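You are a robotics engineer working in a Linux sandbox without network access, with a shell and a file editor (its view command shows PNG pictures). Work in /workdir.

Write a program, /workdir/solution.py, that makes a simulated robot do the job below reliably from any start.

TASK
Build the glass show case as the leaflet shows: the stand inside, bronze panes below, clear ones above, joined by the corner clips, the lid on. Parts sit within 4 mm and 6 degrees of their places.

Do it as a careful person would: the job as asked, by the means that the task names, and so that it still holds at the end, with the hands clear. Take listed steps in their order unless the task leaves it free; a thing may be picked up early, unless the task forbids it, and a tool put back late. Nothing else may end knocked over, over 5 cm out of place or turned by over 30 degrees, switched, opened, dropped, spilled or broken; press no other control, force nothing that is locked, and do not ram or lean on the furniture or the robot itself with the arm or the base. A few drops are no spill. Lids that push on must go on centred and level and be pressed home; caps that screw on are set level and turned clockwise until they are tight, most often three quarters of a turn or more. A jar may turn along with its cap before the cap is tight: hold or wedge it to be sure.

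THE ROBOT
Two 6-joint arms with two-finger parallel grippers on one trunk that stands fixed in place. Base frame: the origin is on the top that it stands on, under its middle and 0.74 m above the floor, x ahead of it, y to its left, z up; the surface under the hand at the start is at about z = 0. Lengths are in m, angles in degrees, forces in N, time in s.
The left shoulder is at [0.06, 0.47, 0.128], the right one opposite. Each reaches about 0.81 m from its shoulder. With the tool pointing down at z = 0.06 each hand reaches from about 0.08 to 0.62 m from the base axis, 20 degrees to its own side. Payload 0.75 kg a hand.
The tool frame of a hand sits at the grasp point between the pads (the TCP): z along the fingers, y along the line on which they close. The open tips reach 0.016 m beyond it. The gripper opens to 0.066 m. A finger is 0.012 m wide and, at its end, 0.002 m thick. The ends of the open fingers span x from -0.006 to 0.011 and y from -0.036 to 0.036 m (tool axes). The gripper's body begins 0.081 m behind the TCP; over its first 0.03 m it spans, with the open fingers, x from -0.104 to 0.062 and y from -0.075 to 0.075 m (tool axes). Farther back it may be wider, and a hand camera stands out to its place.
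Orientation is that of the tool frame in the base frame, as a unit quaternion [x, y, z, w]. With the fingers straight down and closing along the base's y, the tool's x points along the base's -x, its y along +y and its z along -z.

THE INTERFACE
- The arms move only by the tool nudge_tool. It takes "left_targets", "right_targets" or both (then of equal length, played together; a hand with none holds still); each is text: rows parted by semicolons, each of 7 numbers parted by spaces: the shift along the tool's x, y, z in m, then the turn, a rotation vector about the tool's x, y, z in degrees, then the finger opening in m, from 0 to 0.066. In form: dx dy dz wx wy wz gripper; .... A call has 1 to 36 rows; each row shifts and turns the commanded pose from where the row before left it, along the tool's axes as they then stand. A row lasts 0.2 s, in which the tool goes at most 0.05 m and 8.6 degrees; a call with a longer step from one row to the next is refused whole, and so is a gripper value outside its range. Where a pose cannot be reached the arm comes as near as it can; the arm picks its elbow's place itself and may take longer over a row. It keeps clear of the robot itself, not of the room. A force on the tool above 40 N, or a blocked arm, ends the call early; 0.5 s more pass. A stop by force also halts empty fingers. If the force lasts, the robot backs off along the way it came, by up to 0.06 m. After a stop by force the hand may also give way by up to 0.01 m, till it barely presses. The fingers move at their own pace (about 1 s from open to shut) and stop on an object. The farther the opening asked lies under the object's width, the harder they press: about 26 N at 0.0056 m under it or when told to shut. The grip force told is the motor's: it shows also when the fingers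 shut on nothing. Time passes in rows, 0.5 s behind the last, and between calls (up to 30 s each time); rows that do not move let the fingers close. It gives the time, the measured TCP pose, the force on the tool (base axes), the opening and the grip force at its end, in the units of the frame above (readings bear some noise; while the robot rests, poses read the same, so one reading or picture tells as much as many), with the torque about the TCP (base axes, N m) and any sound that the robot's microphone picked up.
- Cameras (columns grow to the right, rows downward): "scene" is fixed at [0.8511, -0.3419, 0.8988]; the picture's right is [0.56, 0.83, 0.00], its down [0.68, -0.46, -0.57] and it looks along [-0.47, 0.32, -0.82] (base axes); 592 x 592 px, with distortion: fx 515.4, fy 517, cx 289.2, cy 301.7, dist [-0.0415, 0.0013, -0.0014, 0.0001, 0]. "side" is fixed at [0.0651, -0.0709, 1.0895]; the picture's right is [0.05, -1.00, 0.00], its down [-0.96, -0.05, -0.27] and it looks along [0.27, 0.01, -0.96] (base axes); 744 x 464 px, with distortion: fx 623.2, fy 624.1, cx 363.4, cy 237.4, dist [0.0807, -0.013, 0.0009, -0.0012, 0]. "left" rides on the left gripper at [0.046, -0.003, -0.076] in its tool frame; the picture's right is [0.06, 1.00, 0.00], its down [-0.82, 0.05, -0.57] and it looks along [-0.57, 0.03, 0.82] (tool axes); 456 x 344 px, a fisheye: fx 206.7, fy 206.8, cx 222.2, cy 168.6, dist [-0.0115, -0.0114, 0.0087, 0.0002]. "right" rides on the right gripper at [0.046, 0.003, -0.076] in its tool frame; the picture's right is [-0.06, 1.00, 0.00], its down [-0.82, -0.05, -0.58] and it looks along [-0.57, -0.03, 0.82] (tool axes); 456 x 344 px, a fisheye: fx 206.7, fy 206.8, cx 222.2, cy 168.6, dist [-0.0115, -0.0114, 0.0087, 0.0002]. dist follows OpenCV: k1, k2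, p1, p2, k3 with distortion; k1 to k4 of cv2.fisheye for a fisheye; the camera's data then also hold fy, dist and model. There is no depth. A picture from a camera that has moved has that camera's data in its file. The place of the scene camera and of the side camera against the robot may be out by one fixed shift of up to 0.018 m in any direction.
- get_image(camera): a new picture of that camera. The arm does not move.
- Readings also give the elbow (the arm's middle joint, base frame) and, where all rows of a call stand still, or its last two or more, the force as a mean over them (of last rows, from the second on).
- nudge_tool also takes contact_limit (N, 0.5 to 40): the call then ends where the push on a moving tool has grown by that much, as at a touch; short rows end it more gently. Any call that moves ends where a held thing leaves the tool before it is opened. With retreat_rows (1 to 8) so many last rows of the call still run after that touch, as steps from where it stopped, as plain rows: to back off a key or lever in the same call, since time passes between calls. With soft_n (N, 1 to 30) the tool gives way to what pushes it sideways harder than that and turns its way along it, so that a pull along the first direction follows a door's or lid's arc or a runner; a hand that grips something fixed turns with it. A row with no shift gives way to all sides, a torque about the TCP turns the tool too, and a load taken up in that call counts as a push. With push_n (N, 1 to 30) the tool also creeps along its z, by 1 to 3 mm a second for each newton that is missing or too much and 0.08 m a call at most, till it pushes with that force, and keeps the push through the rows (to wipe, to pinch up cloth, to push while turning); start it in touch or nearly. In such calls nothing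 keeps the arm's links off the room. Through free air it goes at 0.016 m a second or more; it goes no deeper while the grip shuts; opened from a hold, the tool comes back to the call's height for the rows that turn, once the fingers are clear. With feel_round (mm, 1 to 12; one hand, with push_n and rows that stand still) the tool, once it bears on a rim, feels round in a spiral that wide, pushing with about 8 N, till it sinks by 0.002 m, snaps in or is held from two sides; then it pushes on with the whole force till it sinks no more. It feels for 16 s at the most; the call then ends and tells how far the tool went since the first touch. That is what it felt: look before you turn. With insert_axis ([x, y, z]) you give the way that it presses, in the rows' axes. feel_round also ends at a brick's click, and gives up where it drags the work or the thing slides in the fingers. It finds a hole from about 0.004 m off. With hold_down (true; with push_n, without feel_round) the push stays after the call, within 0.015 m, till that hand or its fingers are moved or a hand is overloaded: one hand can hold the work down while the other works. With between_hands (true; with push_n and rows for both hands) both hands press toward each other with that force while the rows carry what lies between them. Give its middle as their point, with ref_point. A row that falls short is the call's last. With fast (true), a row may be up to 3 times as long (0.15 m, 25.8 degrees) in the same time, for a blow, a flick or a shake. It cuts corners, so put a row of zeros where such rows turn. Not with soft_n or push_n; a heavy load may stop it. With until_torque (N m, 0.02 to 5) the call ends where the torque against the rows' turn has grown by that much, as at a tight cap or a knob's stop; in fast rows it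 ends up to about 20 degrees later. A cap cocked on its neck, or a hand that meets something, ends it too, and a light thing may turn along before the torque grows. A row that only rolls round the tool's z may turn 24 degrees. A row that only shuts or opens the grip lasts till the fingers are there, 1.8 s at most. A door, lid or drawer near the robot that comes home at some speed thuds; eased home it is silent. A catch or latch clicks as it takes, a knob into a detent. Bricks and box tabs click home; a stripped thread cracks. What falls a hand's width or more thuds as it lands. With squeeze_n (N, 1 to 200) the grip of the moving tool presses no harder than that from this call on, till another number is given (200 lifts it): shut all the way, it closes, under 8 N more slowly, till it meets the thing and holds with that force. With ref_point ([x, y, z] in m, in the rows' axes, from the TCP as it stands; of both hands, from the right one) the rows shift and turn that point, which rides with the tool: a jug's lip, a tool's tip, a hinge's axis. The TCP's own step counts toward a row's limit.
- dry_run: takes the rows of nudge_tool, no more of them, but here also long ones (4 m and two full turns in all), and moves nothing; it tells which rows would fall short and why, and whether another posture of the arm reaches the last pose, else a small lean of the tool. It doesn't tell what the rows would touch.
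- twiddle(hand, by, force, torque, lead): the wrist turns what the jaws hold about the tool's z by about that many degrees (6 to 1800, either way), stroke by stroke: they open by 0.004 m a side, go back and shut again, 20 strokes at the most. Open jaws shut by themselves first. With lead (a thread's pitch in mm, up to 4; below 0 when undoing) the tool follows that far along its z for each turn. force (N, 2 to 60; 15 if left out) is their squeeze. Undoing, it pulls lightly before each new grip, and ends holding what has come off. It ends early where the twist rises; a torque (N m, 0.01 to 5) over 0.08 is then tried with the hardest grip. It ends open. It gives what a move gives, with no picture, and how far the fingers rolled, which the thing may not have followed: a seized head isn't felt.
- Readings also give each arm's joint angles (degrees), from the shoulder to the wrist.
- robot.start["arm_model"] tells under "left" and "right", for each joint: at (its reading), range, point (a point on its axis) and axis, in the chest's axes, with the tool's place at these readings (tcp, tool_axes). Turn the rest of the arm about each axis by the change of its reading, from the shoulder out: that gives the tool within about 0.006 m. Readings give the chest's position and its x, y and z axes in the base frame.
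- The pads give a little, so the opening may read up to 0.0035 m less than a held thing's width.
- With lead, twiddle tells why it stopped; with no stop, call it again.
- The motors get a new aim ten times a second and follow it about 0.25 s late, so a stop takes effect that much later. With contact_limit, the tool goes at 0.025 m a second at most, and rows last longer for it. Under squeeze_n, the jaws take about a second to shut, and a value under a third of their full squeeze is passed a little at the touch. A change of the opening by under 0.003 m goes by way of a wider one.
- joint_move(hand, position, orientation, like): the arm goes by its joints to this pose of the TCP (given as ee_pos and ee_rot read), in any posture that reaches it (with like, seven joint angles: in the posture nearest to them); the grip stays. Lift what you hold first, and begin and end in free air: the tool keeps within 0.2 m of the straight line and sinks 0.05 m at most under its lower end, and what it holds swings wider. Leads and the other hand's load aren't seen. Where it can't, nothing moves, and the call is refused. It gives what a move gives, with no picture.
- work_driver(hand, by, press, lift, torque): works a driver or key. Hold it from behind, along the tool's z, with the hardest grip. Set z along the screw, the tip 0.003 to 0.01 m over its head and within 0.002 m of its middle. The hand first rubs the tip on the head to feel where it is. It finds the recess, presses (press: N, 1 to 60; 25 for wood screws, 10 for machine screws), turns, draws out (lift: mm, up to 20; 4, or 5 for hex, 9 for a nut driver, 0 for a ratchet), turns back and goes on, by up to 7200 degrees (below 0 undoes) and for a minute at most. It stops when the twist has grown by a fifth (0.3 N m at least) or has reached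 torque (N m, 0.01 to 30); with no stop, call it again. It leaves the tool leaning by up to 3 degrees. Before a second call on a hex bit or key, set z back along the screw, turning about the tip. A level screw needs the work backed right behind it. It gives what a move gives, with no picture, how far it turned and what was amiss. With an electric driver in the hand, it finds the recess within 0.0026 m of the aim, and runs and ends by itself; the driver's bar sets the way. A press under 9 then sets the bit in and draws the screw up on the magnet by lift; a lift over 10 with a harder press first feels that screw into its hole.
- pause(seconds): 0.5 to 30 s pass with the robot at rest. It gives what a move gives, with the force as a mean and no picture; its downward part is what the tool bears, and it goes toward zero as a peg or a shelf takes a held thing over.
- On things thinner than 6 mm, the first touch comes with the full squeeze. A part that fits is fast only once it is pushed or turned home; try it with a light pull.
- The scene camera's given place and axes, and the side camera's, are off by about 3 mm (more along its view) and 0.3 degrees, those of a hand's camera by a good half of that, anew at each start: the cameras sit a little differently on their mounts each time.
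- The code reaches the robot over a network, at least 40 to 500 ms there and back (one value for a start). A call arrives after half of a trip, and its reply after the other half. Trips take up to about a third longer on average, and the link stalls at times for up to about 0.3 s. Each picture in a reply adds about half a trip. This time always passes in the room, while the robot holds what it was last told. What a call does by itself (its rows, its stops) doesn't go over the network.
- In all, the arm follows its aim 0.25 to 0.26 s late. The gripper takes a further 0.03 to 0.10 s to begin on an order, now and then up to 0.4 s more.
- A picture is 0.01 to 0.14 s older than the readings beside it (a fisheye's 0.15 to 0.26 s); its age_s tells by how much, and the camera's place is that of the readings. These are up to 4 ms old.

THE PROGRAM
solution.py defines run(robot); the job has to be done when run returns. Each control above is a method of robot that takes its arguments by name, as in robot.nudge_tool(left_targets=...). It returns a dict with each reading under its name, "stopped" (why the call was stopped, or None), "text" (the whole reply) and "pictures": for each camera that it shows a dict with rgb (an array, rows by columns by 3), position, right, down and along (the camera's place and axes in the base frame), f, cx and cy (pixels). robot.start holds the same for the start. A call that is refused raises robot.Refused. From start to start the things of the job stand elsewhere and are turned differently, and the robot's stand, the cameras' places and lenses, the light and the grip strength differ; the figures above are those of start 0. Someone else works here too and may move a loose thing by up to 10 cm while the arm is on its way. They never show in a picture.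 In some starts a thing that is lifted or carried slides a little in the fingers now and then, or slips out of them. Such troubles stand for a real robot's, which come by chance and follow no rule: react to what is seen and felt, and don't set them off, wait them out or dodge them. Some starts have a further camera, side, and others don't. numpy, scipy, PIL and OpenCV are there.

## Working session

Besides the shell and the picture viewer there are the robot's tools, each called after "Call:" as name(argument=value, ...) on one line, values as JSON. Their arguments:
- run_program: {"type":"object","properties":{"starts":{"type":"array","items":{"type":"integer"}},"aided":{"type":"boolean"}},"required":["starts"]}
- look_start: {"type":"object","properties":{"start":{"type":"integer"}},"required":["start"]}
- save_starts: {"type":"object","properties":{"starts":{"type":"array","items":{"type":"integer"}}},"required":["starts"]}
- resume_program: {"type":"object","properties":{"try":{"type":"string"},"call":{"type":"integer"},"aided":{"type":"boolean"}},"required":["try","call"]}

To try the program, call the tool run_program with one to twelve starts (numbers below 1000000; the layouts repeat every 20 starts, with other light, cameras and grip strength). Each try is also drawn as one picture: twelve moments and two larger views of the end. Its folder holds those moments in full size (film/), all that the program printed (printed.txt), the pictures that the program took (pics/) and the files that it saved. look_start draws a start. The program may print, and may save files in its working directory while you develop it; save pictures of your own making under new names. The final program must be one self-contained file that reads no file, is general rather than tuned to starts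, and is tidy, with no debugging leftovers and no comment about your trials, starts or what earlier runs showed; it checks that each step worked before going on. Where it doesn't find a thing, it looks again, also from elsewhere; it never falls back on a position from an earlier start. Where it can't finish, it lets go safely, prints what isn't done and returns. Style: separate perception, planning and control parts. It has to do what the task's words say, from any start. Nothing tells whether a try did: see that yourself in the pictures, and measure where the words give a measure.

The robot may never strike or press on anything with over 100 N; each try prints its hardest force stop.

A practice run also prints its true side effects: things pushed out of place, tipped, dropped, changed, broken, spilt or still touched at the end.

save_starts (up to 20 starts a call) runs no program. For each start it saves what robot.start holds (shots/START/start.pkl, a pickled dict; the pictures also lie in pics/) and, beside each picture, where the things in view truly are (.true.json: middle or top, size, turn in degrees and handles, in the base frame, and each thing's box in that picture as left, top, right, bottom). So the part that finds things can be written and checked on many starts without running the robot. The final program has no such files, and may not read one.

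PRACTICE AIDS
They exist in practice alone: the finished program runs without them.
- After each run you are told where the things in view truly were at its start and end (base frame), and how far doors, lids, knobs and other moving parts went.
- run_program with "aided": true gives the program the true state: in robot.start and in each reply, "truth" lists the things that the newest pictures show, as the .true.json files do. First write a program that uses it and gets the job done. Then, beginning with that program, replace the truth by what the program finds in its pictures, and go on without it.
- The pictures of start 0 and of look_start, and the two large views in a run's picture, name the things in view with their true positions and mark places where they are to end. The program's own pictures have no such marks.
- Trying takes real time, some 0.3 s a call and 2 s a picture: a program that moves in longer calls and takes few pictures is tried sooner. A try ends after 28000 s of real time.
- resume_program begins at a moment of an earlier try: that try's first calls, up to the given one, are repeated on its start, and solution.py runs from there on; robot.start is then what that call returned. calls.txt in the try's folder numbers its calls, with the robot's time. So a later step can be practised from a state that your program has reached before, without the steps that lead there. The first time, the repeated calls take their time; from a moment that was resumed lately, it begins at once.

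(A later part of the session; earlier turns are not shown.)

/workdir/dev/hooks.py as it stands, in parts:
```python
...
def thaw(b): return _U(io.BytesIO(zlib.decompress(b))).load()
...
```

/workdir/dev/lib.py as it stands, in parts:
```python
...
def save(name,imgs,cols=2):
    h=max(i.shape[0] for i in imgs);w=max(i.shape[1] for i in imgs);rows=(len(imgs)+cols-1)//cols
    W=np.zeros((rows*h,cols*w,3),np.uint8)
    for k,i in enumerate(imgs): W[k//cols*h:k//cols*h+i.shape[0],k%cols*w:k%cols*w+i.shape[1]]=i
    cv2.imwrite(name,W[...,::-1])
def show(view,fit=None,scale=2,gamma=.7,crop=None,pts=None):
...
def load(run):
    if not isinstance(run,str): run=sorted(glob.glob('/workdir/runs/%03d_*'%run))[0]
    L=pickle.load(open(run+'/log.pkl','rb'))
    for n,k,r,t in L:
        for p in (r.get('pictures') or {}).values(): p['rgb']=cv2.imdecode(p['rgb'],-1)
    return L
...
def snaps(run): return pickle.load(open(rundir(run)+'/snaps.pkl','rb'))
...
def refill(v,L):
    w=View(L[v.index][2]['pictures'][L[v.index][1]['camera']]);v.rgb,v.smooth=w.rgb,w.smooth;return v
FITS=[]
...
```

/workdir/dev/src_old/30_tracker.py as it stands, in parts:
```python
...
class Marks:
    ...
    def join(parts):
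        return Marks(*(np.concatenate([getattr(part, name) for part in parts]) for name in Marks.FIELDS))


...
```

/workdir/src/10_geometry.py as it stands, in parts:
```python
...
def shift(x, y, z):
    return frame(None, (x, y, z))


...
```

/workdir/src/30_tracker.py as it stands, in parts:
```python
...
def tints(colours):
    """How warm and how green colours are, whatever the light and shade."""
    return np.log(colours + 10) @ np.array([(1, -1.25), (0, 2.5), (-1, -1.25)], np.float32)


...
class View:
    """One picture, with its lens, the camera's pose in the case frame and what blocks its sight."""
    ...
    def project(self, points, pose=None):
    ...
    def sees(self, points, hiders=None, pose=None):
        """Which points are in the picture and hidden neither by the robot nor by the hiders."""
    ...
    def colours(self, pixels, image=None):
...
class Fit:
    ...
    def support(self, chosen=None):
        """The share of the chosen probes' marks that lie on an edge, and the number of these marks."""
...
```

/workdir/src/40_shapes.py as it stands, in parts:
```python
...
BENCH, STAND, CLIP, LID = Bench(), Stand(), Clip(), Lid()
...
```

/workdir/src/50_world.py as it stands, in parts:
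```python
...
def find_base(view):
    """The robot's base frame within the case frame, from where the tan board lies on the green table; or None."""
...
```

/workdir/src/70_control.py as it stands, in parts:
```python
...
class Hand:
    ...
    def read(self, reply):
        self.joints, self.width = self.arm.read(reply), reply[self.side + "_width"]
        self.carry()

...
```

```bash
cd /workdir; cat src/70_control* src/80_job*
```

```text
# ======================================================================================
# Control
# ======================================================================================

class Lag:
    """How far an arm's joints stay off their aims; it is learnt on the way.

    For each joint the terms are: a constant, sag under weight, friction, and friction that grows with weight.
    """

    USUAL = np.radians([(0, 0, 0.15, 0), (-0.17, -0.2, 0.42, 0.13), (0, -0.13, 0.1, 0.08),
                        (0, -0.7, 0.11, 0), (0, -0.6, 0.13, 0), (0, -0.5, 0.13, 0)])
    SPREAD = np.radians([(0.03, 0, 0.05, 0), (0.15, 0.1, 0.2, 0.08), (0.15, 0.06, 0.15, 0.06),
                         (0.04, 0.3, 0.04, 0), (0.04, 0.3, 0.04, 0), (0.04, 0, 0.04, 0)])
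    NOISE = np.radians([0.12, 0.16, 0.22, 0.2, 0.25, 0.2])

    def __init__(self, arm):
        self.arm, self.terms, self.covariance = arm, self.USUAL, self.SPREAD[..., None] ** 2 * np.eye(4)

    def factors(self, joints, heading):
        weight = self.arm.weight(joints)
        return np.stack(np.broadcast_arrays(1, weight, heading, heading * np.abs(weight)), 1)

    def aim_for(self, joints, heading=0):
        """What the motors must be told for the joints to stop at these angles when they come with this heading."""
        return joints + (self.factors(joints, heading) * self.terms).sum(1)

    def learn(self, aim, joints, heading, moved):
        factors = self.factors(joints, heading) * moved[:, None]
        leverage = np.einsum("jab,jb->ja", self.covariance, factors)
        gain = leverage / ((leverage * factors).sum(1) + self.NOISE ** 2)[:, None]
        self.terms = self.terms + gain * np.clip(aim - self.aim_for(joints, heading), -1.2 * DEG, 1.2 * DEG)[:, None]
        self.covariance = self.covariance - gain[..., None] * leverage[:, None] + (0.12 * self.SPREAD[..., None]) ** 2 * np.eye(4)


class Hand:
    """One arm with its gripper: sends it along joint paths, making up for sag and friction."""

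    WAIST, SHOULDER, ELBOW, ROLL = np.eye(6)[[0, 1, 2, 5]]

    def __init__(self, robot, side, base, hands):
        self.robot, self.side, self.hands = robot, side, hands
        self.arm = Arm(side, robot.start)
        self.model = Calibration(self.arm, base)
        self.part = self.hold = self.grip = None
        self.read(robot.start)
        self.aim, self.opening = self.joints, WIDE_OPEN
        self.heading, self.lag = np.zeros(6), Lag(self.arm)
        self.lens = View(robot.start["pictures"][side])
        self.lens.blockers = self.in_own_sight(WIDE_OPEN)

    def read(self, reply):
        self.joints, self.width = self.arm.read(reply), reply[self.side + "_width"]
        self.carry()

    def carry(self):
        if self.part is not None:
            self.part.pose = self.tool() @ self.hold

    def tool(self):
        return self.model.tool(self.joints)

    def outline(self, joints=None):
        links = self.model.links(self.joints if joints is None else joints)
        return union([outline(links, self.width), TURRET.at(links[0])])

    def in_own_sight(self, width):
        """The parts of the hand that its camera sees, in the camera's frame."""
        return union([fingers(round(width / MM)), RAIL]).at(inverse(self.model.seat()))

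    def grasp(self, part, grip, pose):
        """Notes that a part, at about this pose, is in the hand; the pads let it only slide and turn between them."""
        pad, actual = grip.tool @ shift(*PAD), inverse(pose) @ self.tool() @ shift(*PAD)
        if part.shape.round_grip:
            pad = turn(EZ, np.arctan2(actual[1, 1], actual[0, 1]) - np.arctan2(pad[1, 1], pad[0, 1])) @ pad
        slip = motion_of(inverse(pad) @ actual) * (1, 0, 1, 0, 1, 0)
        self.part, self.grip, self.hold = part, grip, inverse(pad @ motion(slip) @ shift(*-PAD))
        self.carry()

    def take_reply(self, reply):
        for hand in self.hands:
            hand.read(reply)

    def synchronise(self):
        """Sets the commanded pose, which the rows build on, to a known one where the hand stands."""
        aim = self.lag.aim_for(self.joints)
        pose = self.arm.tool(aim)
        like = np.insert(np.degrees(aim * self.arm.signs), 2, 0)
        self.take_reply(self.robot.joint_move(hand=self.side, position=pose[:3, 3].tolist(), like=like.tolist(),
                                              orientation=Rotation.from_matrix(pose[:3, :3]).as_quat().tolist()))
        self.aim, self.heading = aim, np.zeros(6)

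    def send(self, aims):
        """Plays one row for each aim."""
        for first in range(0, len(aims), 36):
            poses = [self.arm.tool(aim) for aim in [self.aim] + aims[first:first + 36]]
            steps = [motion_of(inverse(one) @ other) / np.repeat([1, DEG], 3) for one, other in zip(poses, poses[1:])]
            rows = "; ".join(" ".join(f"{value:.7f}" for value in [*step, self.opening]) for step in steps)
            reply = self.robot.nudge_tool(**{self.side + "_targets": rows})
            self.aim = aims[first:first + 36][-1]
            self.take_reply(reply)
            if reply["stopped"] or "out of reach" in reply["text"]:
                self.synchronise()
                raise Trouble(f"the {self.side} arm: {reply['stopped'] or 'out of reach'}")

    def play(self, path, free):
        """Goes through postures, one for each row; in free air it learns how far the joints fall short."""
        aims, run = [], np.zeros(6)
        for before, joints in zip([self.joints] + path, path):
            step = joints - before
            run = step + run * (run * step >= 0)
            self.heading = np.clip(self.heading + step / (0.06 * DEG), -1, 1)
            aims += [self.lag.aim_for(each, self.heading) for each in ((joints,) if aims else (before, joints))]
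        self.send(aims + aims[-1:])
        if free:
            self.lag.learn(self.aim, self.joints, self.heading, np.abs(run) > 0.5 * DEG)

    def follow(self, waypoints):
        """Goes through joint waypoints in free air, easing in and out at each."""
        path = [self.joints]
        for waypoint in waypoints:
            path += self.leg(path[-1], waypoint)
        self.play(path[1:], True)

    def leg(self, start, end):
        """Rows between two postures that keep well within what a row may move."""
        count = 1
        while True:
            shares = np.linspace(0, 1, count + 1)
            shares = shares - 0.6 * np.sin(2 * np.pi * shares) / (2 * np.pi) * min(1, 6 / count)
            path = [start + share * (end - start) for share in shares]
            poses = [self.arm.tool(joints) for joints in path]
            steps = np.array([offset(one, other) for one, other in zip(poses, poses[1:])])
            excess = (np.linalg.norm(steps.reshape(-1, 2, 3), axis=2) / (0.036, 7.5 * DEG)).max()
            if excess <= 1:
                return path[1:]
            count = max(count + 1, int(count * excess))

    def glide(self, tools, pace=4 * MM, free=False):
        """Goes in straight lines through tool poses."""
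        path = []
        for before, tool in zip([self.tool()] + tools, tools):
            step = offset(before, tool)
            count = int(max(np.linalg.norm(step[:3]), 0.1 * np.linalg.norm(step[3:])) / pace) + 1
            path += [self.model.solve(nudged(before, step * share / count)) for share in range(1, count + 1)]
        if any(joints is None for joints in path):
            raise Trouble(f"the {self.side} arm cannot reach that far")
        self.play(path, free)

    def reach(self, tools, tolerance, pace=6 * MM):
        """Glides through tool poses in free air, and once or twice more to the last while the pads are not there."""
        self.glide(tools, pace, True)
        for _ in range(2):
            if np.linalg.norm(self.misses(tools[-1], PAD)) > tolerance:
                self.glide(tools[-1:], pace, True)

    def misses(self, tool, points, joints=None):
        """How far points of the tool frame are from where they would be at a tool pose."""
        return apply(tool, points) - apply(self.model.tool(self.joints if joints is None else joints), points)

    def nearest(self, tool, points):
        """The joints that bring points of the tool frame nearest to their goals while the elbow stays as it is."""
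        joints, moving = self.joints.copy(), self.ELBOW == 0
        weights = 1 / (np.array([0.15, 0.15, 0.6]) * MM * np.sqrt(len(points)))
        for _ in range(3):
            jacobian = np.kron(np.eye(2), self.model.base()[:3, :3]) @ self.arm.jacobian(joints)[:, moving]
            rows = weights[:, None] * swing(points @ tool[:3, :3].T) @ jacobian
            wanted = np.r_[(self.misses(tool, points, joints) * weights).ravel(), offset(self.model.tool(joints), tool)[3:] / DEG]
            joints[moving] += np.linalg.lstsq(np.r_[rows.reshape(-1, 5), jacobian[3:] / DEG], wanted, rcond=None)[0]
        return joints

    def astray(self, tool, points):
        """How far sideways of their goals a stroke of the shoulder alone would take the points."""
        goal = self.nearest(tool, points)
        stroked = self.joints + self.SHOULDER * (goal - self.joints)
        return np.linalg.norm(self.misses(self.model.tool(goal), points, stroked)[:, :2], axis=1).max()

    def line_up(self, tool, points, tolerance):
        """Sets the wrist and waist so that a stroke of the shoulder alone takes the points to their goals.

        Shoulder and elbow have much friction and rest meanwhile. The wrist takes no small steps, so it gets a jolt.
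        """
        trim, light = np.zeros(6), 1 - self.SHOULDER - self.ELBOW
        for attempt in range(4):
            if self.astray(tool, points) < tolerance * (1 + 0.2 * attempt):
                return
            step = light * (self.nearest(tool, points) - self.joints)
            self.heading = self.ROLL + self.WAIST * np.clip(self.heading + step / (0.03 * DEG), -1, 1)
            goal = self.joints + step
            aim = self.lag.aim_for(goal, self.heading * (1 - 0.5 * self.WAIST)) + trim
            self.send([aim - 5 * DEG * self.ROLL] + [aim] * 3)
            trim = 0.5 * trim + 0.4 * light * np.clip(goal - self.joints, -0.4 * DEG, 0.4 * DEG)

    def stroke(self, height, point):
        """Lowers a point of the tool frame to a height with the shoulder alone."""
        now, lower = (apply(self.model.tool(self.joints + step * self.SHOULDER), point)[2] for step in (0, DEG))
        angle = (height - now) / (lower - now) * DEG
        taken_up = self.aim + self.SHOULDER * (self.lag.aim_for(self.joints, 1) - self.aim)
        self.send([taken_up + share * angle * self.SHOULDER for share in (0, 0.3, 0.6, 0.85, 1, 1)])
        self.heading = np.where(self.SHOULDER, 1, self.heading)

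    def set_opening(self, opening, rows=1):
        self.opening = float(np.clip(opening, 0, WIDE_OPEN))
        self.send([self.aim] * rows)


# ======================================================================================
# The job
# ======================================================================================

class Builder:
    HOVER = 7 * MM
    LYING = mm_deg(3, 3, 0.5, 0.5, 0.5, 5)

    def __init__(self, robot):
        base = find_base(View(robot.start["pictures"]["scene"]))
        self.world, self.hands = World(base), []
        self.hands += [Hand(robot, side, base, self.hands) for side in SIDES]
        self.sight = Sight(robot, self.world, self.hands)

    def other(self, hand):
        return self.hands[1 - self.hands.index(hand)]

    def obstacles(self, hand):
        return union([self.world.obstacles([hand.part]), self.other(hand).outline()])

    def room(self, hand):
        load = None if hand.part is None else hand.part.shape.body.at(hand.hold)
        return Room(hand, self.obstacles(hand), max(hand.width, hand.opening), load)

    def go(self, hand, choices, insist=True):
        """Takes the arm to the first of some postures to which there is a way."""
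        room = self.room(hand)
        for joints in itertools.islice((joints for joints in choices if joints is not None), 6):
            route = room.route(hand.joints, joints)
            if route is not None:
                return hand.follow(route)
        if insist and self.other(hand).part is None and self.park(self.other(hand)):
            return self.go(hand, choices, False)
        raise Trouble(f"no free way for the {hand.side} arm")

    def park(self, hand):
        """Takes an arm out of the way; tells whether it had to move."""
        parked = np.radians([-5 if hand.side == "left" else 5, -35, 125, 0, 80, 0])
        moving = travel(hand.joints, parked) > 0.02
        if moving:
            self.go(hand, [parked], False)
        return moving

    def make_way(self, hand, tools):
        """Parks the other arm unless it is well clear of this one at all these tool poses."""
        other = self.other(hand)
        postures = [joints for joints in map(hand.model.solve, tools) if joints is not None]
        if any(hand.outline(joints).gaps(other.outline()).min() < 35 * MM for joints in postures):
            self.park(other)

    def view_from_above(self, hand, target, unlike=(), distances=(0.22, 0.28)):
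        """A picture of a spot, if possible from another direction than those of some earlier views."""
        def sameness(joints):
            sights = unit([target - pose[:3, 3] for pose in [hand.model.camera(joints)] + [view.pose for view in unlike]])
            return np.maximum(0, 40 * DEG - np.arccos(np.clip(sights[1:] @ sights[0], -1, 1))).max(initial=0)

        ways = vantages(hand, self.room(hand), target, distances, (50, 66, 84), 12)
        self.go(hand, [joints for _, joints in cheapest_first((effort + sameness(joints), joints) for effort, joints in ways)])
        return self.sight.look(hand)

    def explore(self):
        for hand in self.hands:
            hand.synchronise()
            self.sight.look(hand)
        views = []
        for hand, side, spots in zip(self.hands, (1, -1), ([(0.02, 0.12), (0.2, 0.3), (0.02, 0.4)], [(0.02, -0.1), (0.05, -0.36)])):
            self.park(self.other(hand))
            for x, y in spots:
                views.append(self.view_from_above(hand, np.array([x, y, 0.03])))
        self.world.parts += find_parts(self, views)
        self.world.unexplored = []

    def fetch(self, transfer):
        hand, part, grip = transfer.hand, transfer.part, transfer.grip
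        hand.opening = min(WIDE_OPEN, grip.width + part.shape.play)
        rise = headroom(part.body().points[:, 2].max(), part.pose @ grip.tool, hand.opening)
        self.make_way(hand, [raised(pose @ grip.tool, height) for pose in (part.pose, transfer.goal) for height in (0, 0.06)])
        self.go(hand, [posture(hand, raised(part.pose @ grip.tool, rise))])
        view = self.sight.look(hand)
        pivot = frame(None, part.body().points.mean(0))
        spread = np.diag(part.shape.slack) if part.racked else spread_about(part.pose, pivot, self.LYING)
        found = self.sight.measure([view], {part: (part.pose, spread)}, 14)[part]
        if found.support < 0.25:
            raise Trouble(f"the {part.shape.name} is not where it was")
        part.pose = found.pose
        tool = part.pose @ grip.tool
        hand.reach([raised(tool, rise - 8 * MM), tool], 2.5 * MM)
        hand.set_opening(0, 2)
        if not -4.5 * MM < hand.width - grip.width < 2 * MM or hand.width < MM:
            raise Trouble(f"the fingers missed the {part.shape.name}")
        part.racked = False
        hand.grasp(part, grip, part.pose)
        hand.reach([raised(hand.tool(), LIFT)], 6 * MM, 7 * MM)

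    def guesses(self, hand, place):
        """Where the held part and those that will bear it are taken to be, and how surely."""
        part = hand.part
        guesses = {part: (part.pose, spread_about(part.pose, hand.tool() @ shift(*PAD), part.shape.in_hand))}
        guesses.update({each: (each.place, np.diag(each.shape.slack)) for each, _ in self.world.bearers(part.shape, place)})
        return guesses

    def watch(self, hand, pose):
        """Brings the other hand's camera to where it best sees the held part come to a pose."""
        watcher, part, camera = self.other(hand), hand.part, hand.model.camera(hand.joints)
        opaque = [part.shape.solid.at(part.pose)] if part.shape.opaque else []
        hiders = union([self.world.hiders([part]), fingers(round(hand.width / MM)).at(hand.tool())] + opaque)
        doubts = [(each.shape, at, np.linalg.inv(spread @ spread.T) + 0.3 * hand.lens.information(camera, each.shape, at, hiders))
                  for each, (at, spread) in self.guesses(hand, pose).items()]
        low = hand.model.solve(pose @ inverse(hand.hold))
        room = Room(watcher, union([self.obstacles(watcher), hand.outline(low)]), WIDE_OPEN)
        watcher.opening = WIDE_OPEN
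        mouth = apply(raised(pose, part.shape.depth), part.shape.keys)
        self.go(watcher, watching(watcher, room, union([hiders, hand.outline()]), mouth, doubts))

    def survey(self, hand, place):
        """Measures the held part and its bearers with both hands' cameras; gives the pose in which it will sit."""
        part = hand.part
        views = [self.sight.look(each) for each in (hand, self.other(hand))]
        hand.grasp(part, hand.grip, part.pose)
        guesses = self.guesses(hand, place)
        guesses[part] = (views[0].pose @ inverse(hand.model.seat()) @ hand.hold, guesses[part][1])
        for each, found in self.sight.measure(views, guesses, 16).items():
            each.pose = found.pose
        hand.hold = inverse(hand.tool()) @ part.pose
        return self.world.seat_for(part.shape, place)

    def line_up(self, hand, place, seat, entry):
        """Brings the held part over its opening, ready for the stroke; gives its seat as last seen."""
        for _ in range(3):
            tool, keys = seat @ entry.touch @ inverse(hand.hold), apply(hand.hold, hand.part.shape.keys)
            far = np.abs(hand.misses(raised(tool, self.HOVER), keys)).max() > 3 * MM
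            if far:
                hand.glide([raised(tool, self.HOVER)], free=True)
            hand.line_up(tool, keys, 0.6 * MM)
            if not far:
                break
            seat = self.survey(hand, place)
        return seat

    def enter(self, hand, place, seat, entry):
        """Takes the held part into its opening and presses it home; tells whether it sits."""
        part, shape = hand.part, hand.part.shape

        def height():
            return (apply(inverse(seat) @ part.pose, shape.keys) - shape.keys)[:, 2].max()

        middle = shape.keys.mean(0)
        hand.stroke(apply(seat @ entry.touch, middle)[2] - entry.dip, apply(hand.hold, middle))
        if entry.path:
            hand.glide([seat @ pose @ inverse(hand.hold) for pose in entry.path], 3 * MM)
        if height() > shape.depth - 4 * MM:
            return False
        hand.glide([raised(seat, -2.5 * MM) @ inverse(hand.hold)], 3 * MM)
        seat = self.survey(hand, place)
        return height() < 2 * MM

    def insert(self, hand, place):
        shape = hand.part.shape
        hover = raised(place @ shape.entry(0).touch, self.HOVER + 2 * MM) @ inverse(hand.hold)
        self.go(hand, [posture(hand, raised(hover, 20 * MM))])
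        hand.glide([hover], 6 * MM, True)
        self.watch(hand, place)
        for attempt in range(6):
            entry = shape.entry(attempt)
            seat = self.line_up(hand, place, self.survey(hand, place), entry)
            if self.enter(hand, place, seat, entry):
                hand.part.place = place
                return
            clear = raised(seat, shape.depth + self.HOVER) @ inverse(hand.hold)
            hand.glide([raised(hand.tool(), clear[2, 3] - hand.tool()[2, 3] + 4 * MM),
                        raised(seat @ shape.entry(attempt + 1).touch, self.HOVER) @ inverse(hand.hold)], free=True)
        raise Trouble(f"the {shape.name} would not go in")

    def set_down(self, hand, pose):
        self.go(hand, [posture(hand, raised(pose @ inverse(hand.hold), 30 * MM))])
        self.watch(hand, pose)
        self.survey(hand, pose)
        hand.glide([raised(pose @ inverse(hand.hold), height * MM) for height in (6, -1.5)], 5 * MM)

    def let_go(self, hand):
        part, hand.part = hand.part, None
        hand.set_opening(hand.width + 2 * MM + part.shape.play, 1)
        rise = headroom(part.body().points[:, 2].max(), hand.tool(), hand.opening)
        hand.reach([raised(hand.tool(), rise)], 6 * MM, 7 * MM)
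        view = self.sight.look(self.other(hand))
        if part.place is not None:
            part.pose = self.sight.measure([view], {part: (part.pose, np.diag(2 * part.shape.slack))})[part].pose

    def add(self, shape):
        transfer = choose(self.world, self.hands, shape)
        if transfer is None:
            raise Trouble(f"no way to move the {shape.name}")
        self.fetch(transfer)
        (self.insert if transfer.final else self.set_down)(transfer.hand, transfer.goal)
        self.let_go(transfer.hand)

    def build(self):
        for shape in BUILD_ORDER:
            while self.world.open_places(shape):
                self.add(shape)
        for hand in self.hands:
            self.park(hand)


def run(robot):
    builder = Builder(robot)
    builder.explore()
    builder.build()
```

```bash
cd /workdir; for f in ed.py lib.py hooks.py logger.py mk.sh mkres.py x3.py x5.py x6.py truthparts.py plan.py; do echo "=== $f"; cat dev/$f; done
```

```text
=== ed.py
def sub(f,a,b,n=1):
    import glob
    f=glob.glob('/workdir/src/%s*'%f)[0] if f.isdigit() else f
    s=open(f).read(); assert a in s,(f,a); open(f,'w').write(s.replace(a,b) if n==0 else s.replace(a,b,n))
def between(f,a,b,new):
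    import glob
    f=glob.glob('/workdir/src/%s*'%f)[0] if f.isdigit() else f
    s=open(f).read();i=s.index(a);j=len(s) if b is None else s.index(b,i);open(f,'w').write(s[:i]+new+s[j:])
=== lib.py
import os; os.environ["OMP_NUM_THREADS"]="1"; os.environ["OPENBLAS_NUM_THREADS"]="1"
import glob,pickle,time,sys
for f in sorted(glob.glob('/workdir/src/*.py')): exec(compile(open(f).read(),f,'exec'))
exec(open('/workdir/dev/hooks.py').read())
def save(name,imgs,cols=2):
    h=max(i.shape[0] for i in imgs);w=max(i.shape[1] for i in imgs);rows=(len(imgs)+cols-1)//cols
    W=np.zeros((rows*h,cols*w,3),np.uint8)
    for k,i in enumerate(imgs): W[k//cols*h:k//cols*h+i.shape[0],k%cols*w:k%cols*w+i.shape[1]]=i
    cv2.imwrite(name,W[...,::-1])
def show(view,fit=None,scale=2,gamma=.7,crop=None,pts=None):
    img=cv2.resize((255*(view.rgb/255)**gamma).astype(np.uint8),None,fx=scale,fy=scale,interpolation=cv2.INTER_CUBIC)
    def dot(u,col):
        u=(u+.5)*scale-.5
        if np.abs(u).max()<5000: cv2.circle(img,(int(u[0]*16),int(u[1]*16)),14 if scale>1.5 else 9,col,-1,cv2.LINE_AA,4)
    if fit is not None:
        k=0
        for p in fit.probes:
            n=len(p.points)
            if p.view is view:
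                mv=(fit.offsets-fit.misses)[k:k+n,0]; hit=(fit.strengths*np.exp(-.5*(fit.misses/.9)**2))[k:k+n].max(1,initial=0)
                for u,h in zip(p.pixels+mv[:,None]*p.normals,hit): dot(u,(0,80,255) if h>.4 else (255,0,0))
            k+=n
    if pts is not None:
        for u in view.project(pts): dot(u,(255,0,255))
    if crop is not None:
        x0,y0,x1,y1=[int(c*scale) for c in crop]; img=img[max(y0,0):y1,max(x0,0):x1]
    return img
def tool_of(r,h): return frame(Rotation.from_quat(r[h+'_ee_rot']).as_matrix(),r[h+'_ee_pos'])

def load(run):
    if not isinstance(run,str): run=sorted(glob.glob('/workdir/runs/%03d_*'%run))[0]
    L=pickle.load(open(run+'/log.pkl','rb'))
    for n,k,r,t in L:
        for p in (r.get('pictures') or {}).values(): p['rgb']=cv2.imdecode(p['rgb'],-1)
    return L
def rectify(v,T,us,vs,step,grid,gamma=.5):
    a,b=np.meshgrid(np.arange(*us,step),np.arange(*vs,step));u=v.project(apply(T,np.stack([a,b,a*0],-1)*MM))
    im=(255*(v.colours(u,v.rgb)/255)**gamma*v.inside(u,0)[...,None]).astype(np.uint8)
    for g in range(-2000,2000,grid):
        if us[0]<=g<us[1]: c=int((g-us[0])/step);im[::4,c]=(255,0,0);cv2.putText(im,str(g),(c+1,10),0,.35,(255,0,0))
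        if vs[0]<=g<vs[1]: c=int((g-vs[0])/step);im[c,::4]=(255,0,0);cv2.putText(im,str(g),(0,c-1),0,.35,(255,0,0))
    return im

import json
def rundir(run): return sorted(glob.glob('/workdir/runs/%03d_*'%run))[0] if not isinstance(run,str) else run
def snaps(run): return pickle.load(open(rundir(run)+'/snaps.pkl','rb'))
class Replay:
    def __init__(s,L,i=0): s.L,s.i,s.start=L,i,L[0][2]
    def get_image(s,camera):
        s.i+=1;assert s.L[s.i][0]=='get_image',s.L[s.i][0];return s.L[s.i][2]
def refill(v,L):
    w=View(L[v.index][2]['pictures'][L[v.index][1]['camera']]);v.rgb,v.smooth=w.rgb,w.smooth;return v
FITS=[]
wrap(Fit,'__init__',None,lambda s,*a:(FITS.append(s),FITS.__delitem__(slice(0,-20))))
def start_of(n): return pickle.load(open(f'/workdir/shots/{n}/start.pkl','rb'))
def truth_of(n): return [t for f in glob.glob(f'/workdir/shots/{n}/pics/*.true.json') for t in json.load(open(f))['things']]
=== hooks.py
import pickle, io, time, traceback, sys, base64, zlib
np.set_printoptions(precision=2, suppress=True, linewidth=200)
U6 = mm_deg(1, 1, 1, 1, 1, 1)
class _P(pickle.Pickler):
    def persistent_id(s, o):
        if isinstance(o, type) and globals().get(o.__name__) is o: return ('g', o.__name__)
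        if isinstance(o, Shape): return ('g', [k for k in ('STAND', 'BRONZE', 'CLIP', 'CLEAR', 'LID') if globals()[k] is o][0])
        if o is globals().get('ROBOT', 0): return ('g', 'ROBOT')
        if isinstance(o, np.ndarray) and o.ndim == 3 and o.size > 100000: return ('none',)
class _U(pickle.Unpickler):
    def persistent_load(s, p): return globals()[p[1]] if p[0] == 'g' else None
def freeze(o):
    f = io.BytesIO(); _P(f, 4).dump(o); return zlib.compress(f.getvalue(), 1)
def thaw(b): return _U(io.BytesIO(zlib.decompress(b))).load()
def wrap(cls, name, before=None, after=None):
    old = getattr(cls, name)
    def new(s, *a, **k):
        if before: before(s, *a)
        r = old(s, *a, **k)
        if after: after(s, r, *a)
        return r
    setattr(cls, name, new)
=== logger.py
def _pack(r):
    r = dict(r)
    if r.get('pictures'):
        r['pictures'] = {c: dict(p, rgb=cv2.imencode('.png', np.asarray(p['rgb']))[1]) for c, p in r['pictures'].items()}
    return r
class Logged:
    def __init__(s, robot):
        s._r = robot; s.start = robot.start; s.Refused = robot.Refused; s.log = [('start', {}, _pack(robot.start), 0)]; s.truth = robot.start.get('truth') or []
        s.snaps = []; s.lines = []; s.t0 = time.time()
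    def __getattr__(s, name):
        def call(**kw):
            t = time.time(); r = getattr(s._r, name)(**kw); s.log.append((name, kw, _pack(r), time.time() - t))
            if r.get('truth'): s.truth = r['truth']
            return r
        return call
    def save(s):
        pickle.dump(s.log, open('log.pkl', 'wb')); pickle.dump(s.snaps, open('snaps.pkl', 'wb')); open('trace.txt', 'w').write('\n'.join(s.lines) + '\n')
def say(*a, loud=False):
    line = '%d ' % (len(ROBOT.log) - 1) + ' '.join(str(x) for x in a); ROBOT.lines.append(line)
    if loud: print(line)
def snap(tag, *o): ROBOT.snaps.append((tag, len(ROBOT.log) - 1, freeze(o)))
def r1(v): return ' '.join('%.1f' % x for x in np.ravel(v))
def _looked(s, v, hand):
    v.index = len(ROBOT.log) - 1
    if not v.located: say('  unlocated', hand.side)
def _measured(s, r, views, guesses, *a):
    for p, f in r.items():
        ref = guesses[p][0]
        say('   meas', p.shape.name, 'sup %.2f n %d' % (f.support, f.count), 'd', r1(motion_of(inverse(ref) @ f.pose) / U6))
def _surveyed(s, seat, hand, place):
    p = hand.part
    say('  survey keys', ' | '.join(r1(k) for k in (apply(inverse(seat) @ p.pose, p.shape.keys) - p.shape.keys) / MM), 'rot', r1(motion_of(inverse(seat) @ p.pose)[3:] / DEG), 'seat', r1(offset(place, seat) / U6), 'w %.1f' % (hand.width / MM))
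def _fetch(s, t):
    tool = t.part.pose @ t.grip.tool
    say('FETCH', t.part.shape.name, t.hand.side, 'from', r1(t.part.pose[:3, 3] / MM), 'rest', t.part.rest() if t.part.shape.rests else '-', 'to', r1(t.goal[:3, 3] / MM), 'final' if t.final else 'regrip', 'cost %.1f' % t.cost, 'lean %.0f' % np.degrees(np.arccos(-tool[2, 2].clip(-1, 1))), 't %.0f' % (time.time() - ROBOT.t0))
wrap(Sight, 'look', lambda s, *a: snap('look', s, *a), _looked)
wrap(Sight, 'measure', lambda s, *a: snap('measure', s, *a), _measured)
wrap(Builder, 'survey', None, _surveyed)
wrap(Builder, 'fetch', _fetch)
wrap(Builder, 'add', None, lambda s, r, *a: snap('added', s))
for _n in ('add', 'insert', 'let_go'): wrap(Builder, _n, (lambda n: lambda s, *a: (snap(n, s, *a), say(n) if n != 'add' else 0))(_n))
def _lined(s, r, tool, pts, tol):
    g = s.nearest(tool, pts); st = np.where(np.arange(6) == 1, g, s.joints)
    say('   lined', ' | '.join(r1(m) for m in s.misses(tool, pts, st)[:2] / MM), 'rot', r1(offset(s.model.tool(st), tool)[3:] / DEG))
wrap(Hand, 'line_up', None, _lined)
wrap(Hand, 'play', None, lambda s, r, path, free: say('   moved', s.side[0], len(path), 'off', r1(offset(s.model.tool(path[-1]), s.tool()) / U6), '' if free else 'contact'))
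wrap(Hand, 'stroke', None, lambda s, r, h, p: say('   stroked, above aim by %.1f' % ((apply(s.tool(), p)[2] - h) / MM), 'at', r1(apply(s.tool(), p) / MM)))
wrap(Builder, 'enter', lambda s, *a: snap('enter', s, *a), lambda s, r, *a: say('  ENTERED' if r else '  FAILED'))
wrap(Builder, 'watch', None, lambda s, r, h, pose: say('  watcher at', r1((s.other(h).model.camera(s.other(h).joints)[:3, 3] - pose[:3, 3]) / MM)))
_ti = Trouble.__init__
def _tinit(s, *a):
    _ti(s, *a)
    if 'ROBOT' in globals(): say('TROUBLE', *a, loud=True)
Trouble.__init__ = _tinit
_run = run
def run(robot):
    global ROBOT
    ROBOT = r = Logged(robot); t = time.time()
    try: _run(r)
    except Exception: traceback.print_exc(file=sys.stdout, limit=-4)
    finally:
        r.save(); print('calls', len(r.log) - 1, 'real %.0f in calls %.0f' % (time.time() - t, sum(l[3] for l in r.log)))
=== mk.sh
#!/bin/bash
# usage: mk.sh extra1.py extra2.py ...
cd /workdir; cat src/*.py dev/hooks.py "$@" dev/logger.py > solution.py; python3 -c "
import ast;ast.parse(open('solution.py').read())"
=== mkres.py
# usage: mkres.py run call [tag] -> dev/res.py holding the snapshot made at that call
import sys,glob,pickle,base64
d=sorted(glob.glob('/workdir/runs/%03d_*'%int(sys.argv[1])))[0];tag=sys.argv[3] if len(sys.argv)>3 else 'add'
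b=[b for t,i,b in pickle.load(open(d+'/snaps.pkl','rb')) if t==tag and i==int(sys.argv[2])][-1]
open('/workdir/dev/res.py','w').write('SNAP = base64.b64decode(%r)\n'%base64.b64encode(b))
print(d,len(b))
=== x3.py
def run(robot):
    B=Builder(robot);B.explore()
    for shape in (STAND,BRONZE,BRONZE,BRONZE,BRONZE,CLIP): B.add(shape)
=== x5.py
def run(robot):
    B=thaw(SNAP)[0]
    for shape in (CLEAR,CLEAR,CLEAR): B.add(shape)
    t=choose(B.world,B.hands,LID);B.fetch(t);hand=t.hand;snap('lifted',B,t)
    pose=raised(t.goal,.06);B.go(hand,[posture(hand,pose@inverse(hand.hold))])
    w=B.other(hand)
    for el,d in((-25,(.17,.2)),(0,(.17,.2))):
        ways=cheapest_first(vantages(w,B.room(w),pose[:3,3],d,(el,)))
        if ways: B.go(w,[j for _,j in ways]);B.survey(hand,t.goal)
    snap('held',B,t)
=== x6.py
def run(robot):
    B=Builder(robot);V=[]
    for hand in B.hands: hand.synchronise();V.append(B.sight.look(hand))
    for hand,spots in zip(B.hands,([(.02,.14),(.15,.34),(0,.35),(.06,.37)],[(.02,-.14),(.05,-.38)])):
        B.make_way(hand,[B.world.base@hand.arm.tool(hand.joints)])
        W=[]
        for x,y in spots: W.append(B.view_from_above(hand,np.array([x,y,.03]),W[1:]))
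        V+=W
    snap('views',B,V)
=== truthparts.py
def parts_from(things, base):
    out = {}
    for t in things:
        c = np.array(t['centre']);c[:2] = apply(base, c)[:2];yaw = t['yaw'] * DEG
        if t['name'] == 'corner clip': p = Part(CLIP, shift(*c) @ turn(EZ, yaw + np.pi) @ shift(-.009, -.009, 0))
        elif t['name'] == 'display stand': p = Part(STAND, shift(*c) @ shift(0, 0, -.034))
        elif t['name'] == 'case lid': p = Part(LID, shift(*c) @ turn(EZ, yaw) @ shift(0, 0, -.0215))
        else: continue
        out[tuple(c.round(2))] = p
    return list(out.values())
def find_parts(builder, views):
    things = [t for l in ROBOT.log for t in (l[2].get('truth') or [])]
    pl = [t for t in things if t['name'] == 'case plinth'][0]['centre']
    return parts_from(things, shift(-pl[0], -pl[1], 0))
=== plan.py
exec(open('dev/lib.py').read());exec(open('dev/truthparts.py').read())
class R: pass
for n in map(int,sys.argv[1:]):
    r=R();r.start=start_of(n);B=Builder(r);T=truth_of(n);pl=[t for t in T if t['name']=='case plinth'][0]['centre']
    base=shift(-pl[0],-pl[1],0);B.world.base=base
    for h in B.hands: h.model.rough_base=base
    B.world.parts+=parts_from(T,base);B.world.unexplored=[]
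    for shape in BUILD_ORDER:
        while B.world.open_places(shape):
            t0=time.time();t=choose(B.world,B.hands,shape)
            if t is None: print('NONE',shape.name);break
            tool=t.goal@t.grip.tool;a=t.hand.model.solve(t.part.pose@t.grip.tool);b=t.hand.model.solve(tool)
            print(n,shape.name,t.hand.side,(t.part.pose[:2,3]/MM).round(),'->',(t.goal[:2,3]/MM).round(),t.final,'cost %.1f'%t.cost,'z',tool[:3,2],'xz %.1f'%tool[2,0],(a/DEG).round()[2:],(b/DEG).round()[2:],len(B.world.bearers(shape,t.goal)),'%.1fs'%(time.time()-t0))
            t.part.pose=t.goal;t.part.racked=False
            if t.final: t.part.place=t.goal
```

```bash
cd /workdir; cat > dev/t.py <<'E'
exec(open('dev/lib.py').read())
ims=[]
for n in (170,):
    L=load(f'/workdir/runs/016_start{n}')
    P=L[0][2]['pictures'];print(P.keys())
    v=View(P['scene']); 
    b=find_base(v);print(b, FITS[-1].support(), FITS[-1].x)
    ims.append(show(v,FITS[-1],scale=1.5,gamma=1))
    for px in [(300,300),(150,250),(400,450),(100,500)]: print(px,v.rgb[px[1],px[0]],tints(v.smooth[px[1],px[0]]))
save('v/a.png',ims,1)
E
python3 dev/t.py; grep -c unlocated runs/016_*/trace.txt; ls runs/016_start20 runs/016_start20/pics | head -40
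```

```text
dict_keys(['scene', 'right', 'left', 'side'])
None (np.float64(0.04169317189337591), np.float64(127.59999999999997)) [-0.26 -0.21  0.24 -0.02 -0.02  0.01]
(300, 300) [41. 42. 30.] [0.23 0.35]
(150, 250) [33. 24. 16.] [0.48 0.06]
(400, 450) [98. 75. 45.] [0.68 0.25]
(100, 500) [12.  9.  5.] [0.38 0.09]
runs/016_start106/trace.txt:0
runs/016_start128/trace.txt:0
runs/016_start149/trace.txt:0
runs/016_start170/trace.txt:0
runs/016_start192/trace.txt:0
runs/016_start20/trace.txt:0
runs/016_start213/trace.txt:1
runs/016_start237/trace.txt:1
runs/016_start259/trace.txt:0
runs/016_start41/trace.txt:0
runs/016_start62/trace.txt:0
runs/016_start84/trace.txt:0
runs/016_start20:
calls.txt
film
film.png
log.pkl
pics
printed.txt
snaps.pkl
solution.py
trace.txt

runs/016_start20/pics:
000_left.json
000_left.png
000_right.json
000_right.png
000_scene.json
000_scene.png
000_side.json
000_side.png
002_left.json
002_left.png
004_right.json
004_right.png
007_left.json
007_left.png
009_left.json
009_left.png
012_left.json
012_left.png
015_left.json
015_left.png
017_right.json
017_right.png
020_right.json
020_right.png
```

View /workdir/v/a.png

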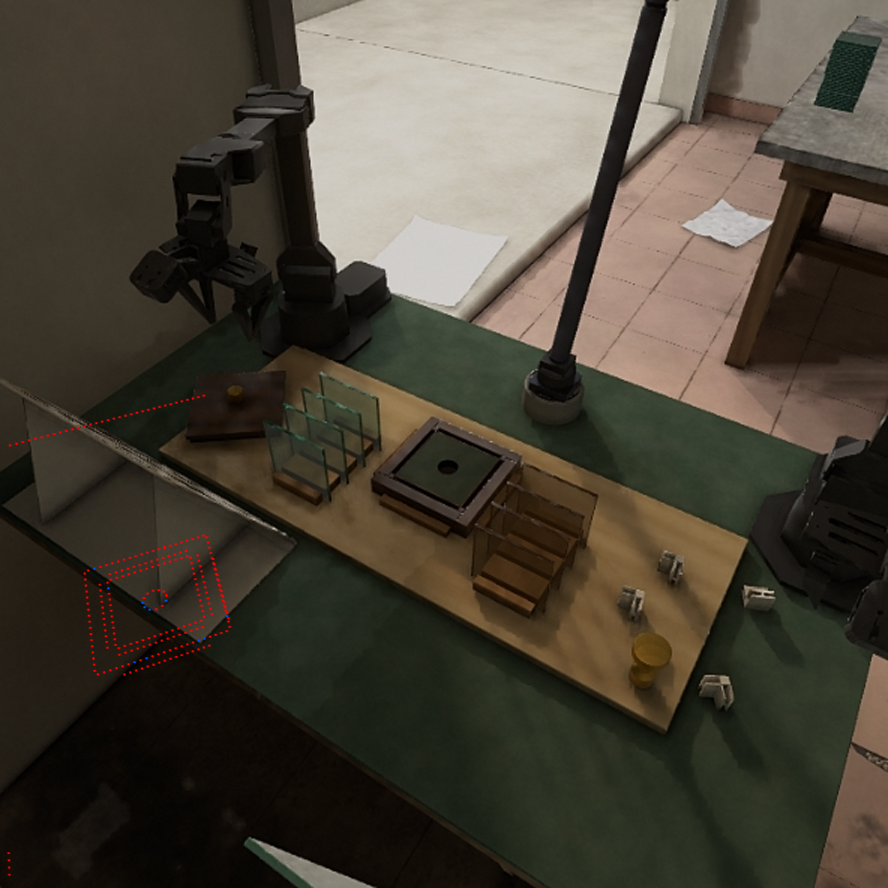

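```bash
cd /workdir; cat > dev/t.py <<'E'
exec(open('dev/lib.py').read())
ROBOT=None
gx,gy=np.meshgrid(np.arange(-.125,.19,.008),np.arange(-.41,.41,.008));P=np.c_[gx.ravel(),gy.ravel(),gx.ravel()*0+.015]
P=P[(np.abs(P[:,1])>.24)|(P[:,0]<-.1)|(P[:,0]>.16)]
gx,gy=np.meshgrid(np.arange(-.2,.34,.008),np.arange(-.1,.55,.008));Q=np.c_[gx.ravel(),gy.ravel(),gx.ravel()*0]
Q=Q[(Q[:,0]>.21)|(Q[:,1]>.44)|(Q[:,0]<-.15)]
def stat(v):
    o=[]
    for X in (P,Q):
        s=v.sees(X,BENCH.hiders);c=v.colours(v.project(X[s]))
        o.append('%4d %s %3d'%(s.sum(),np.median(tints(c),0),np.median(c.mean(1))) if s.sum()>50 else '-')
    return ' | '.join(o)
for d in sorted(glob.glob('runs/016_*')):
    L=load(d);S=snaps(d)
    v=View(L[0][2]['pictures']['scene']);T=L[0][2]['truth'];pl=[t for t in T if t['name']=='case plinth'][0]['centre'];v.pose=shift(-pl[0],-pl[1],0)@v.read_pose
    print(d,'scene',stat(v), 'side' in L[0][2]['pictures'])
    s=[b for t,i,b in S if t=='views']
    if s:
        B,V=thaw(s[0])
        for k in (2,3,6,7): v=V[k];refill(v,L);print('     ',v.hand.side,stat(v),v.located)
E
python3 dev/t.py
```

```text
runs/016_start106 scene 2200 [0.57 0.24] 134 | 2516 [0.13 0.5 ]  71 True
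      left 1073 [0.55 0.22] 123 | 1207 [0.11 0.49]  59 True
      left  800 [0.58 0.24] 117 | 1472 [0.12 0.49]  62 True
      right  850 [0.5  0.21] 165 |  181 [0.11 0.49]  85 True
      right  878 [0.52 0.2 ] 128 | - True
runs/016_start128 scene 2179 [0.52 0.14] 111 | 2448 [0.08 0.4 ]  61 True
      left 1036 [0.4  0.18] 157 | 1260 [-0.03  0.44]  94 True
      left 1152 [0.4  0.17] 154 | 1656 [-0.03  0.45]  80 True
      right  931 [0.3 0.2] 137 |  444 [-0.13  0.47]  75 True
      right  596 [0.32 0.18] 123 | - True
runs/016_start149 scene 2200 [0.47 0.16] 104 | 2210 [0.02 0.42]  56 True
      left 1037 [0.5  0.13] 135 | 1358 [0.06 0.39]  80 True
      left  536 [0.51 0.14] 126 | 1024 [0.05 0.4 ]  60 True
      right 1012 [0.41 0.14] 193 | 1084 [0.   0.42] 103 True
      right  685 [0.43 0.14] 158 | - True
runs/016_start170 scene 2178 [0.6  0.22]  70 | 2493 [0.17 0.49]  38 True
runs/016_start192 scene 2178 [0.38 0.18]  96 | 2376 [-0.06  0.45]  52 True
      left  986 [0.4  0.21] 131 | 1244 [-0.04  0.48]  74 True
      left 1133 [0.4  0.21] 151 | 1633 [-0.05  0.49]  76 True
      right 1045 [0.28 0.23] 188 |  297 [-0.13  0.51] 107 True
      right  583 [0.29 0.21] 140 | - True
runs/016_start20 scene 2179 [0.32 0.16]  86 | 2516 [-0.11  0.45]  45 True
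      left 1031 [0.23 0.19] 114 | 1240 [-0.19  0.49]  54 True
      left  782 [0.25 0.2 ]  90 | 1473 [-0.2  0.5]  52 True
      right 1067 [0.35 0.14] 163 |  290 [-0.06  0.44]  91 True
      right  599 [0.37 0.12] 120 | - True
runs/016_start213 scene 2200 [0.34 0.16] 143 | 2495 [-0.07  0.44]  84 True
      left 1422 [0.37 0.17] 159 |  983 [-0.06  0.45]  95 True
      left  432 [0.38 0.19] 152 |  971 [-0.06  0.46]  84 True
      right 1073 [0.37 0.14] 136 | 1311 [-0.05  0.43]  81 True
      right 1001 [0.36 0.14] 125 |  285 [-0.05  0.42]  82 True
runs/016_start237 scene 2177 [0.37 0.16] 152 | 2516 [0.02 0.42]  87 True
      left 1364 [0.56 0.18] 121 |  885 [0.12 0.45]  62 True
      left  496 [0.58 0.2 ] 109 |  996 [0.12 0.47]  63 True
      right 1274 [0.5  0.21] 166 |  274 [0.12 0.47] 100 True
      right  677 [0.55 0.2 ] 152 | - True
runs/016_start259 scene 2178 [0.36 0.19] 165 | 2502 [-0.    0.44]  72 True
      left 1029 [0.42 0.2 ] 196 | 1240 [0.01 0.46]  80 True
      left  542 [0.43 0.21] 199 | 1056 [0.   0.47]  68 True
      right 1341 [0.32 0.19] 198 |  289 [-0.03  0.45]  93 True
      right  687 [0.41 0.17] 127 | - True
runs/016_start41 scene 2200 [0.43 0.15] 117 | 2515 [0.02 0.41]  66 True
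      left 1040 [0.46 0.2 ] 169 | 1295 [0.02 0.45] 100 True
      left  547 [0.48 0.2 ] 162 | 1046 [0.02 0.46]  83 True
      right 1549 [0.42 0.18] 147 | 1077 [0.01 0.45]  84 True
      right  645 [0.4  0.16] 111 | - True
runs/016_start62 scene 2178 [0.56 0.14]  93 | 2212 [0.14 0.41]  50 True
      left 1059 [0.49 0.19] 175 | 1342 [0.08 0.44] 105 True
      left  579 [0.52 0.18] 148 | 1142 [0.07 0.44]  90 True
      right 1063 [0.48 0.17] 168 |  262 [0.08 0.46] 110 True
      right  877 [0.47 0.15] 187 |  142 [-0.    0.42] 109 True
runs/016_start84 scene 2179 [0.44 0.19] 131 | 2347 [0.01 0.46]  71 True
      left  837 [0.45 0.19] 125 | 1607 [-0.02  0.46]  70 True
      left  790 [0.44 0.19] 115 |  892 [-0.02  0.47]  61 True
      right 1461 [0.41 0.18] 177 | 1012 [0.01 0.45] 100 True
      right  642 [0.4  0.18] 150 | - True
```

```bash
cd /workdir; cat > dev/t.py <<'E'
exec(open('dev/lib.py').read())
ROBOT=None
ims=[]
for n in (41,62,149):
    d=f'runs/016_start{n}';L=load(d);B,V=thaw([b for t,i,b in snaps(d) if t=='views'][0])
    for k in (3,4,5,7): ims.append(show(refill(V[k],L),scale=1,gamma=1))
save('v/a.png',ims,4)
E
python3 dev/t.py
```

```text
(no output)
```

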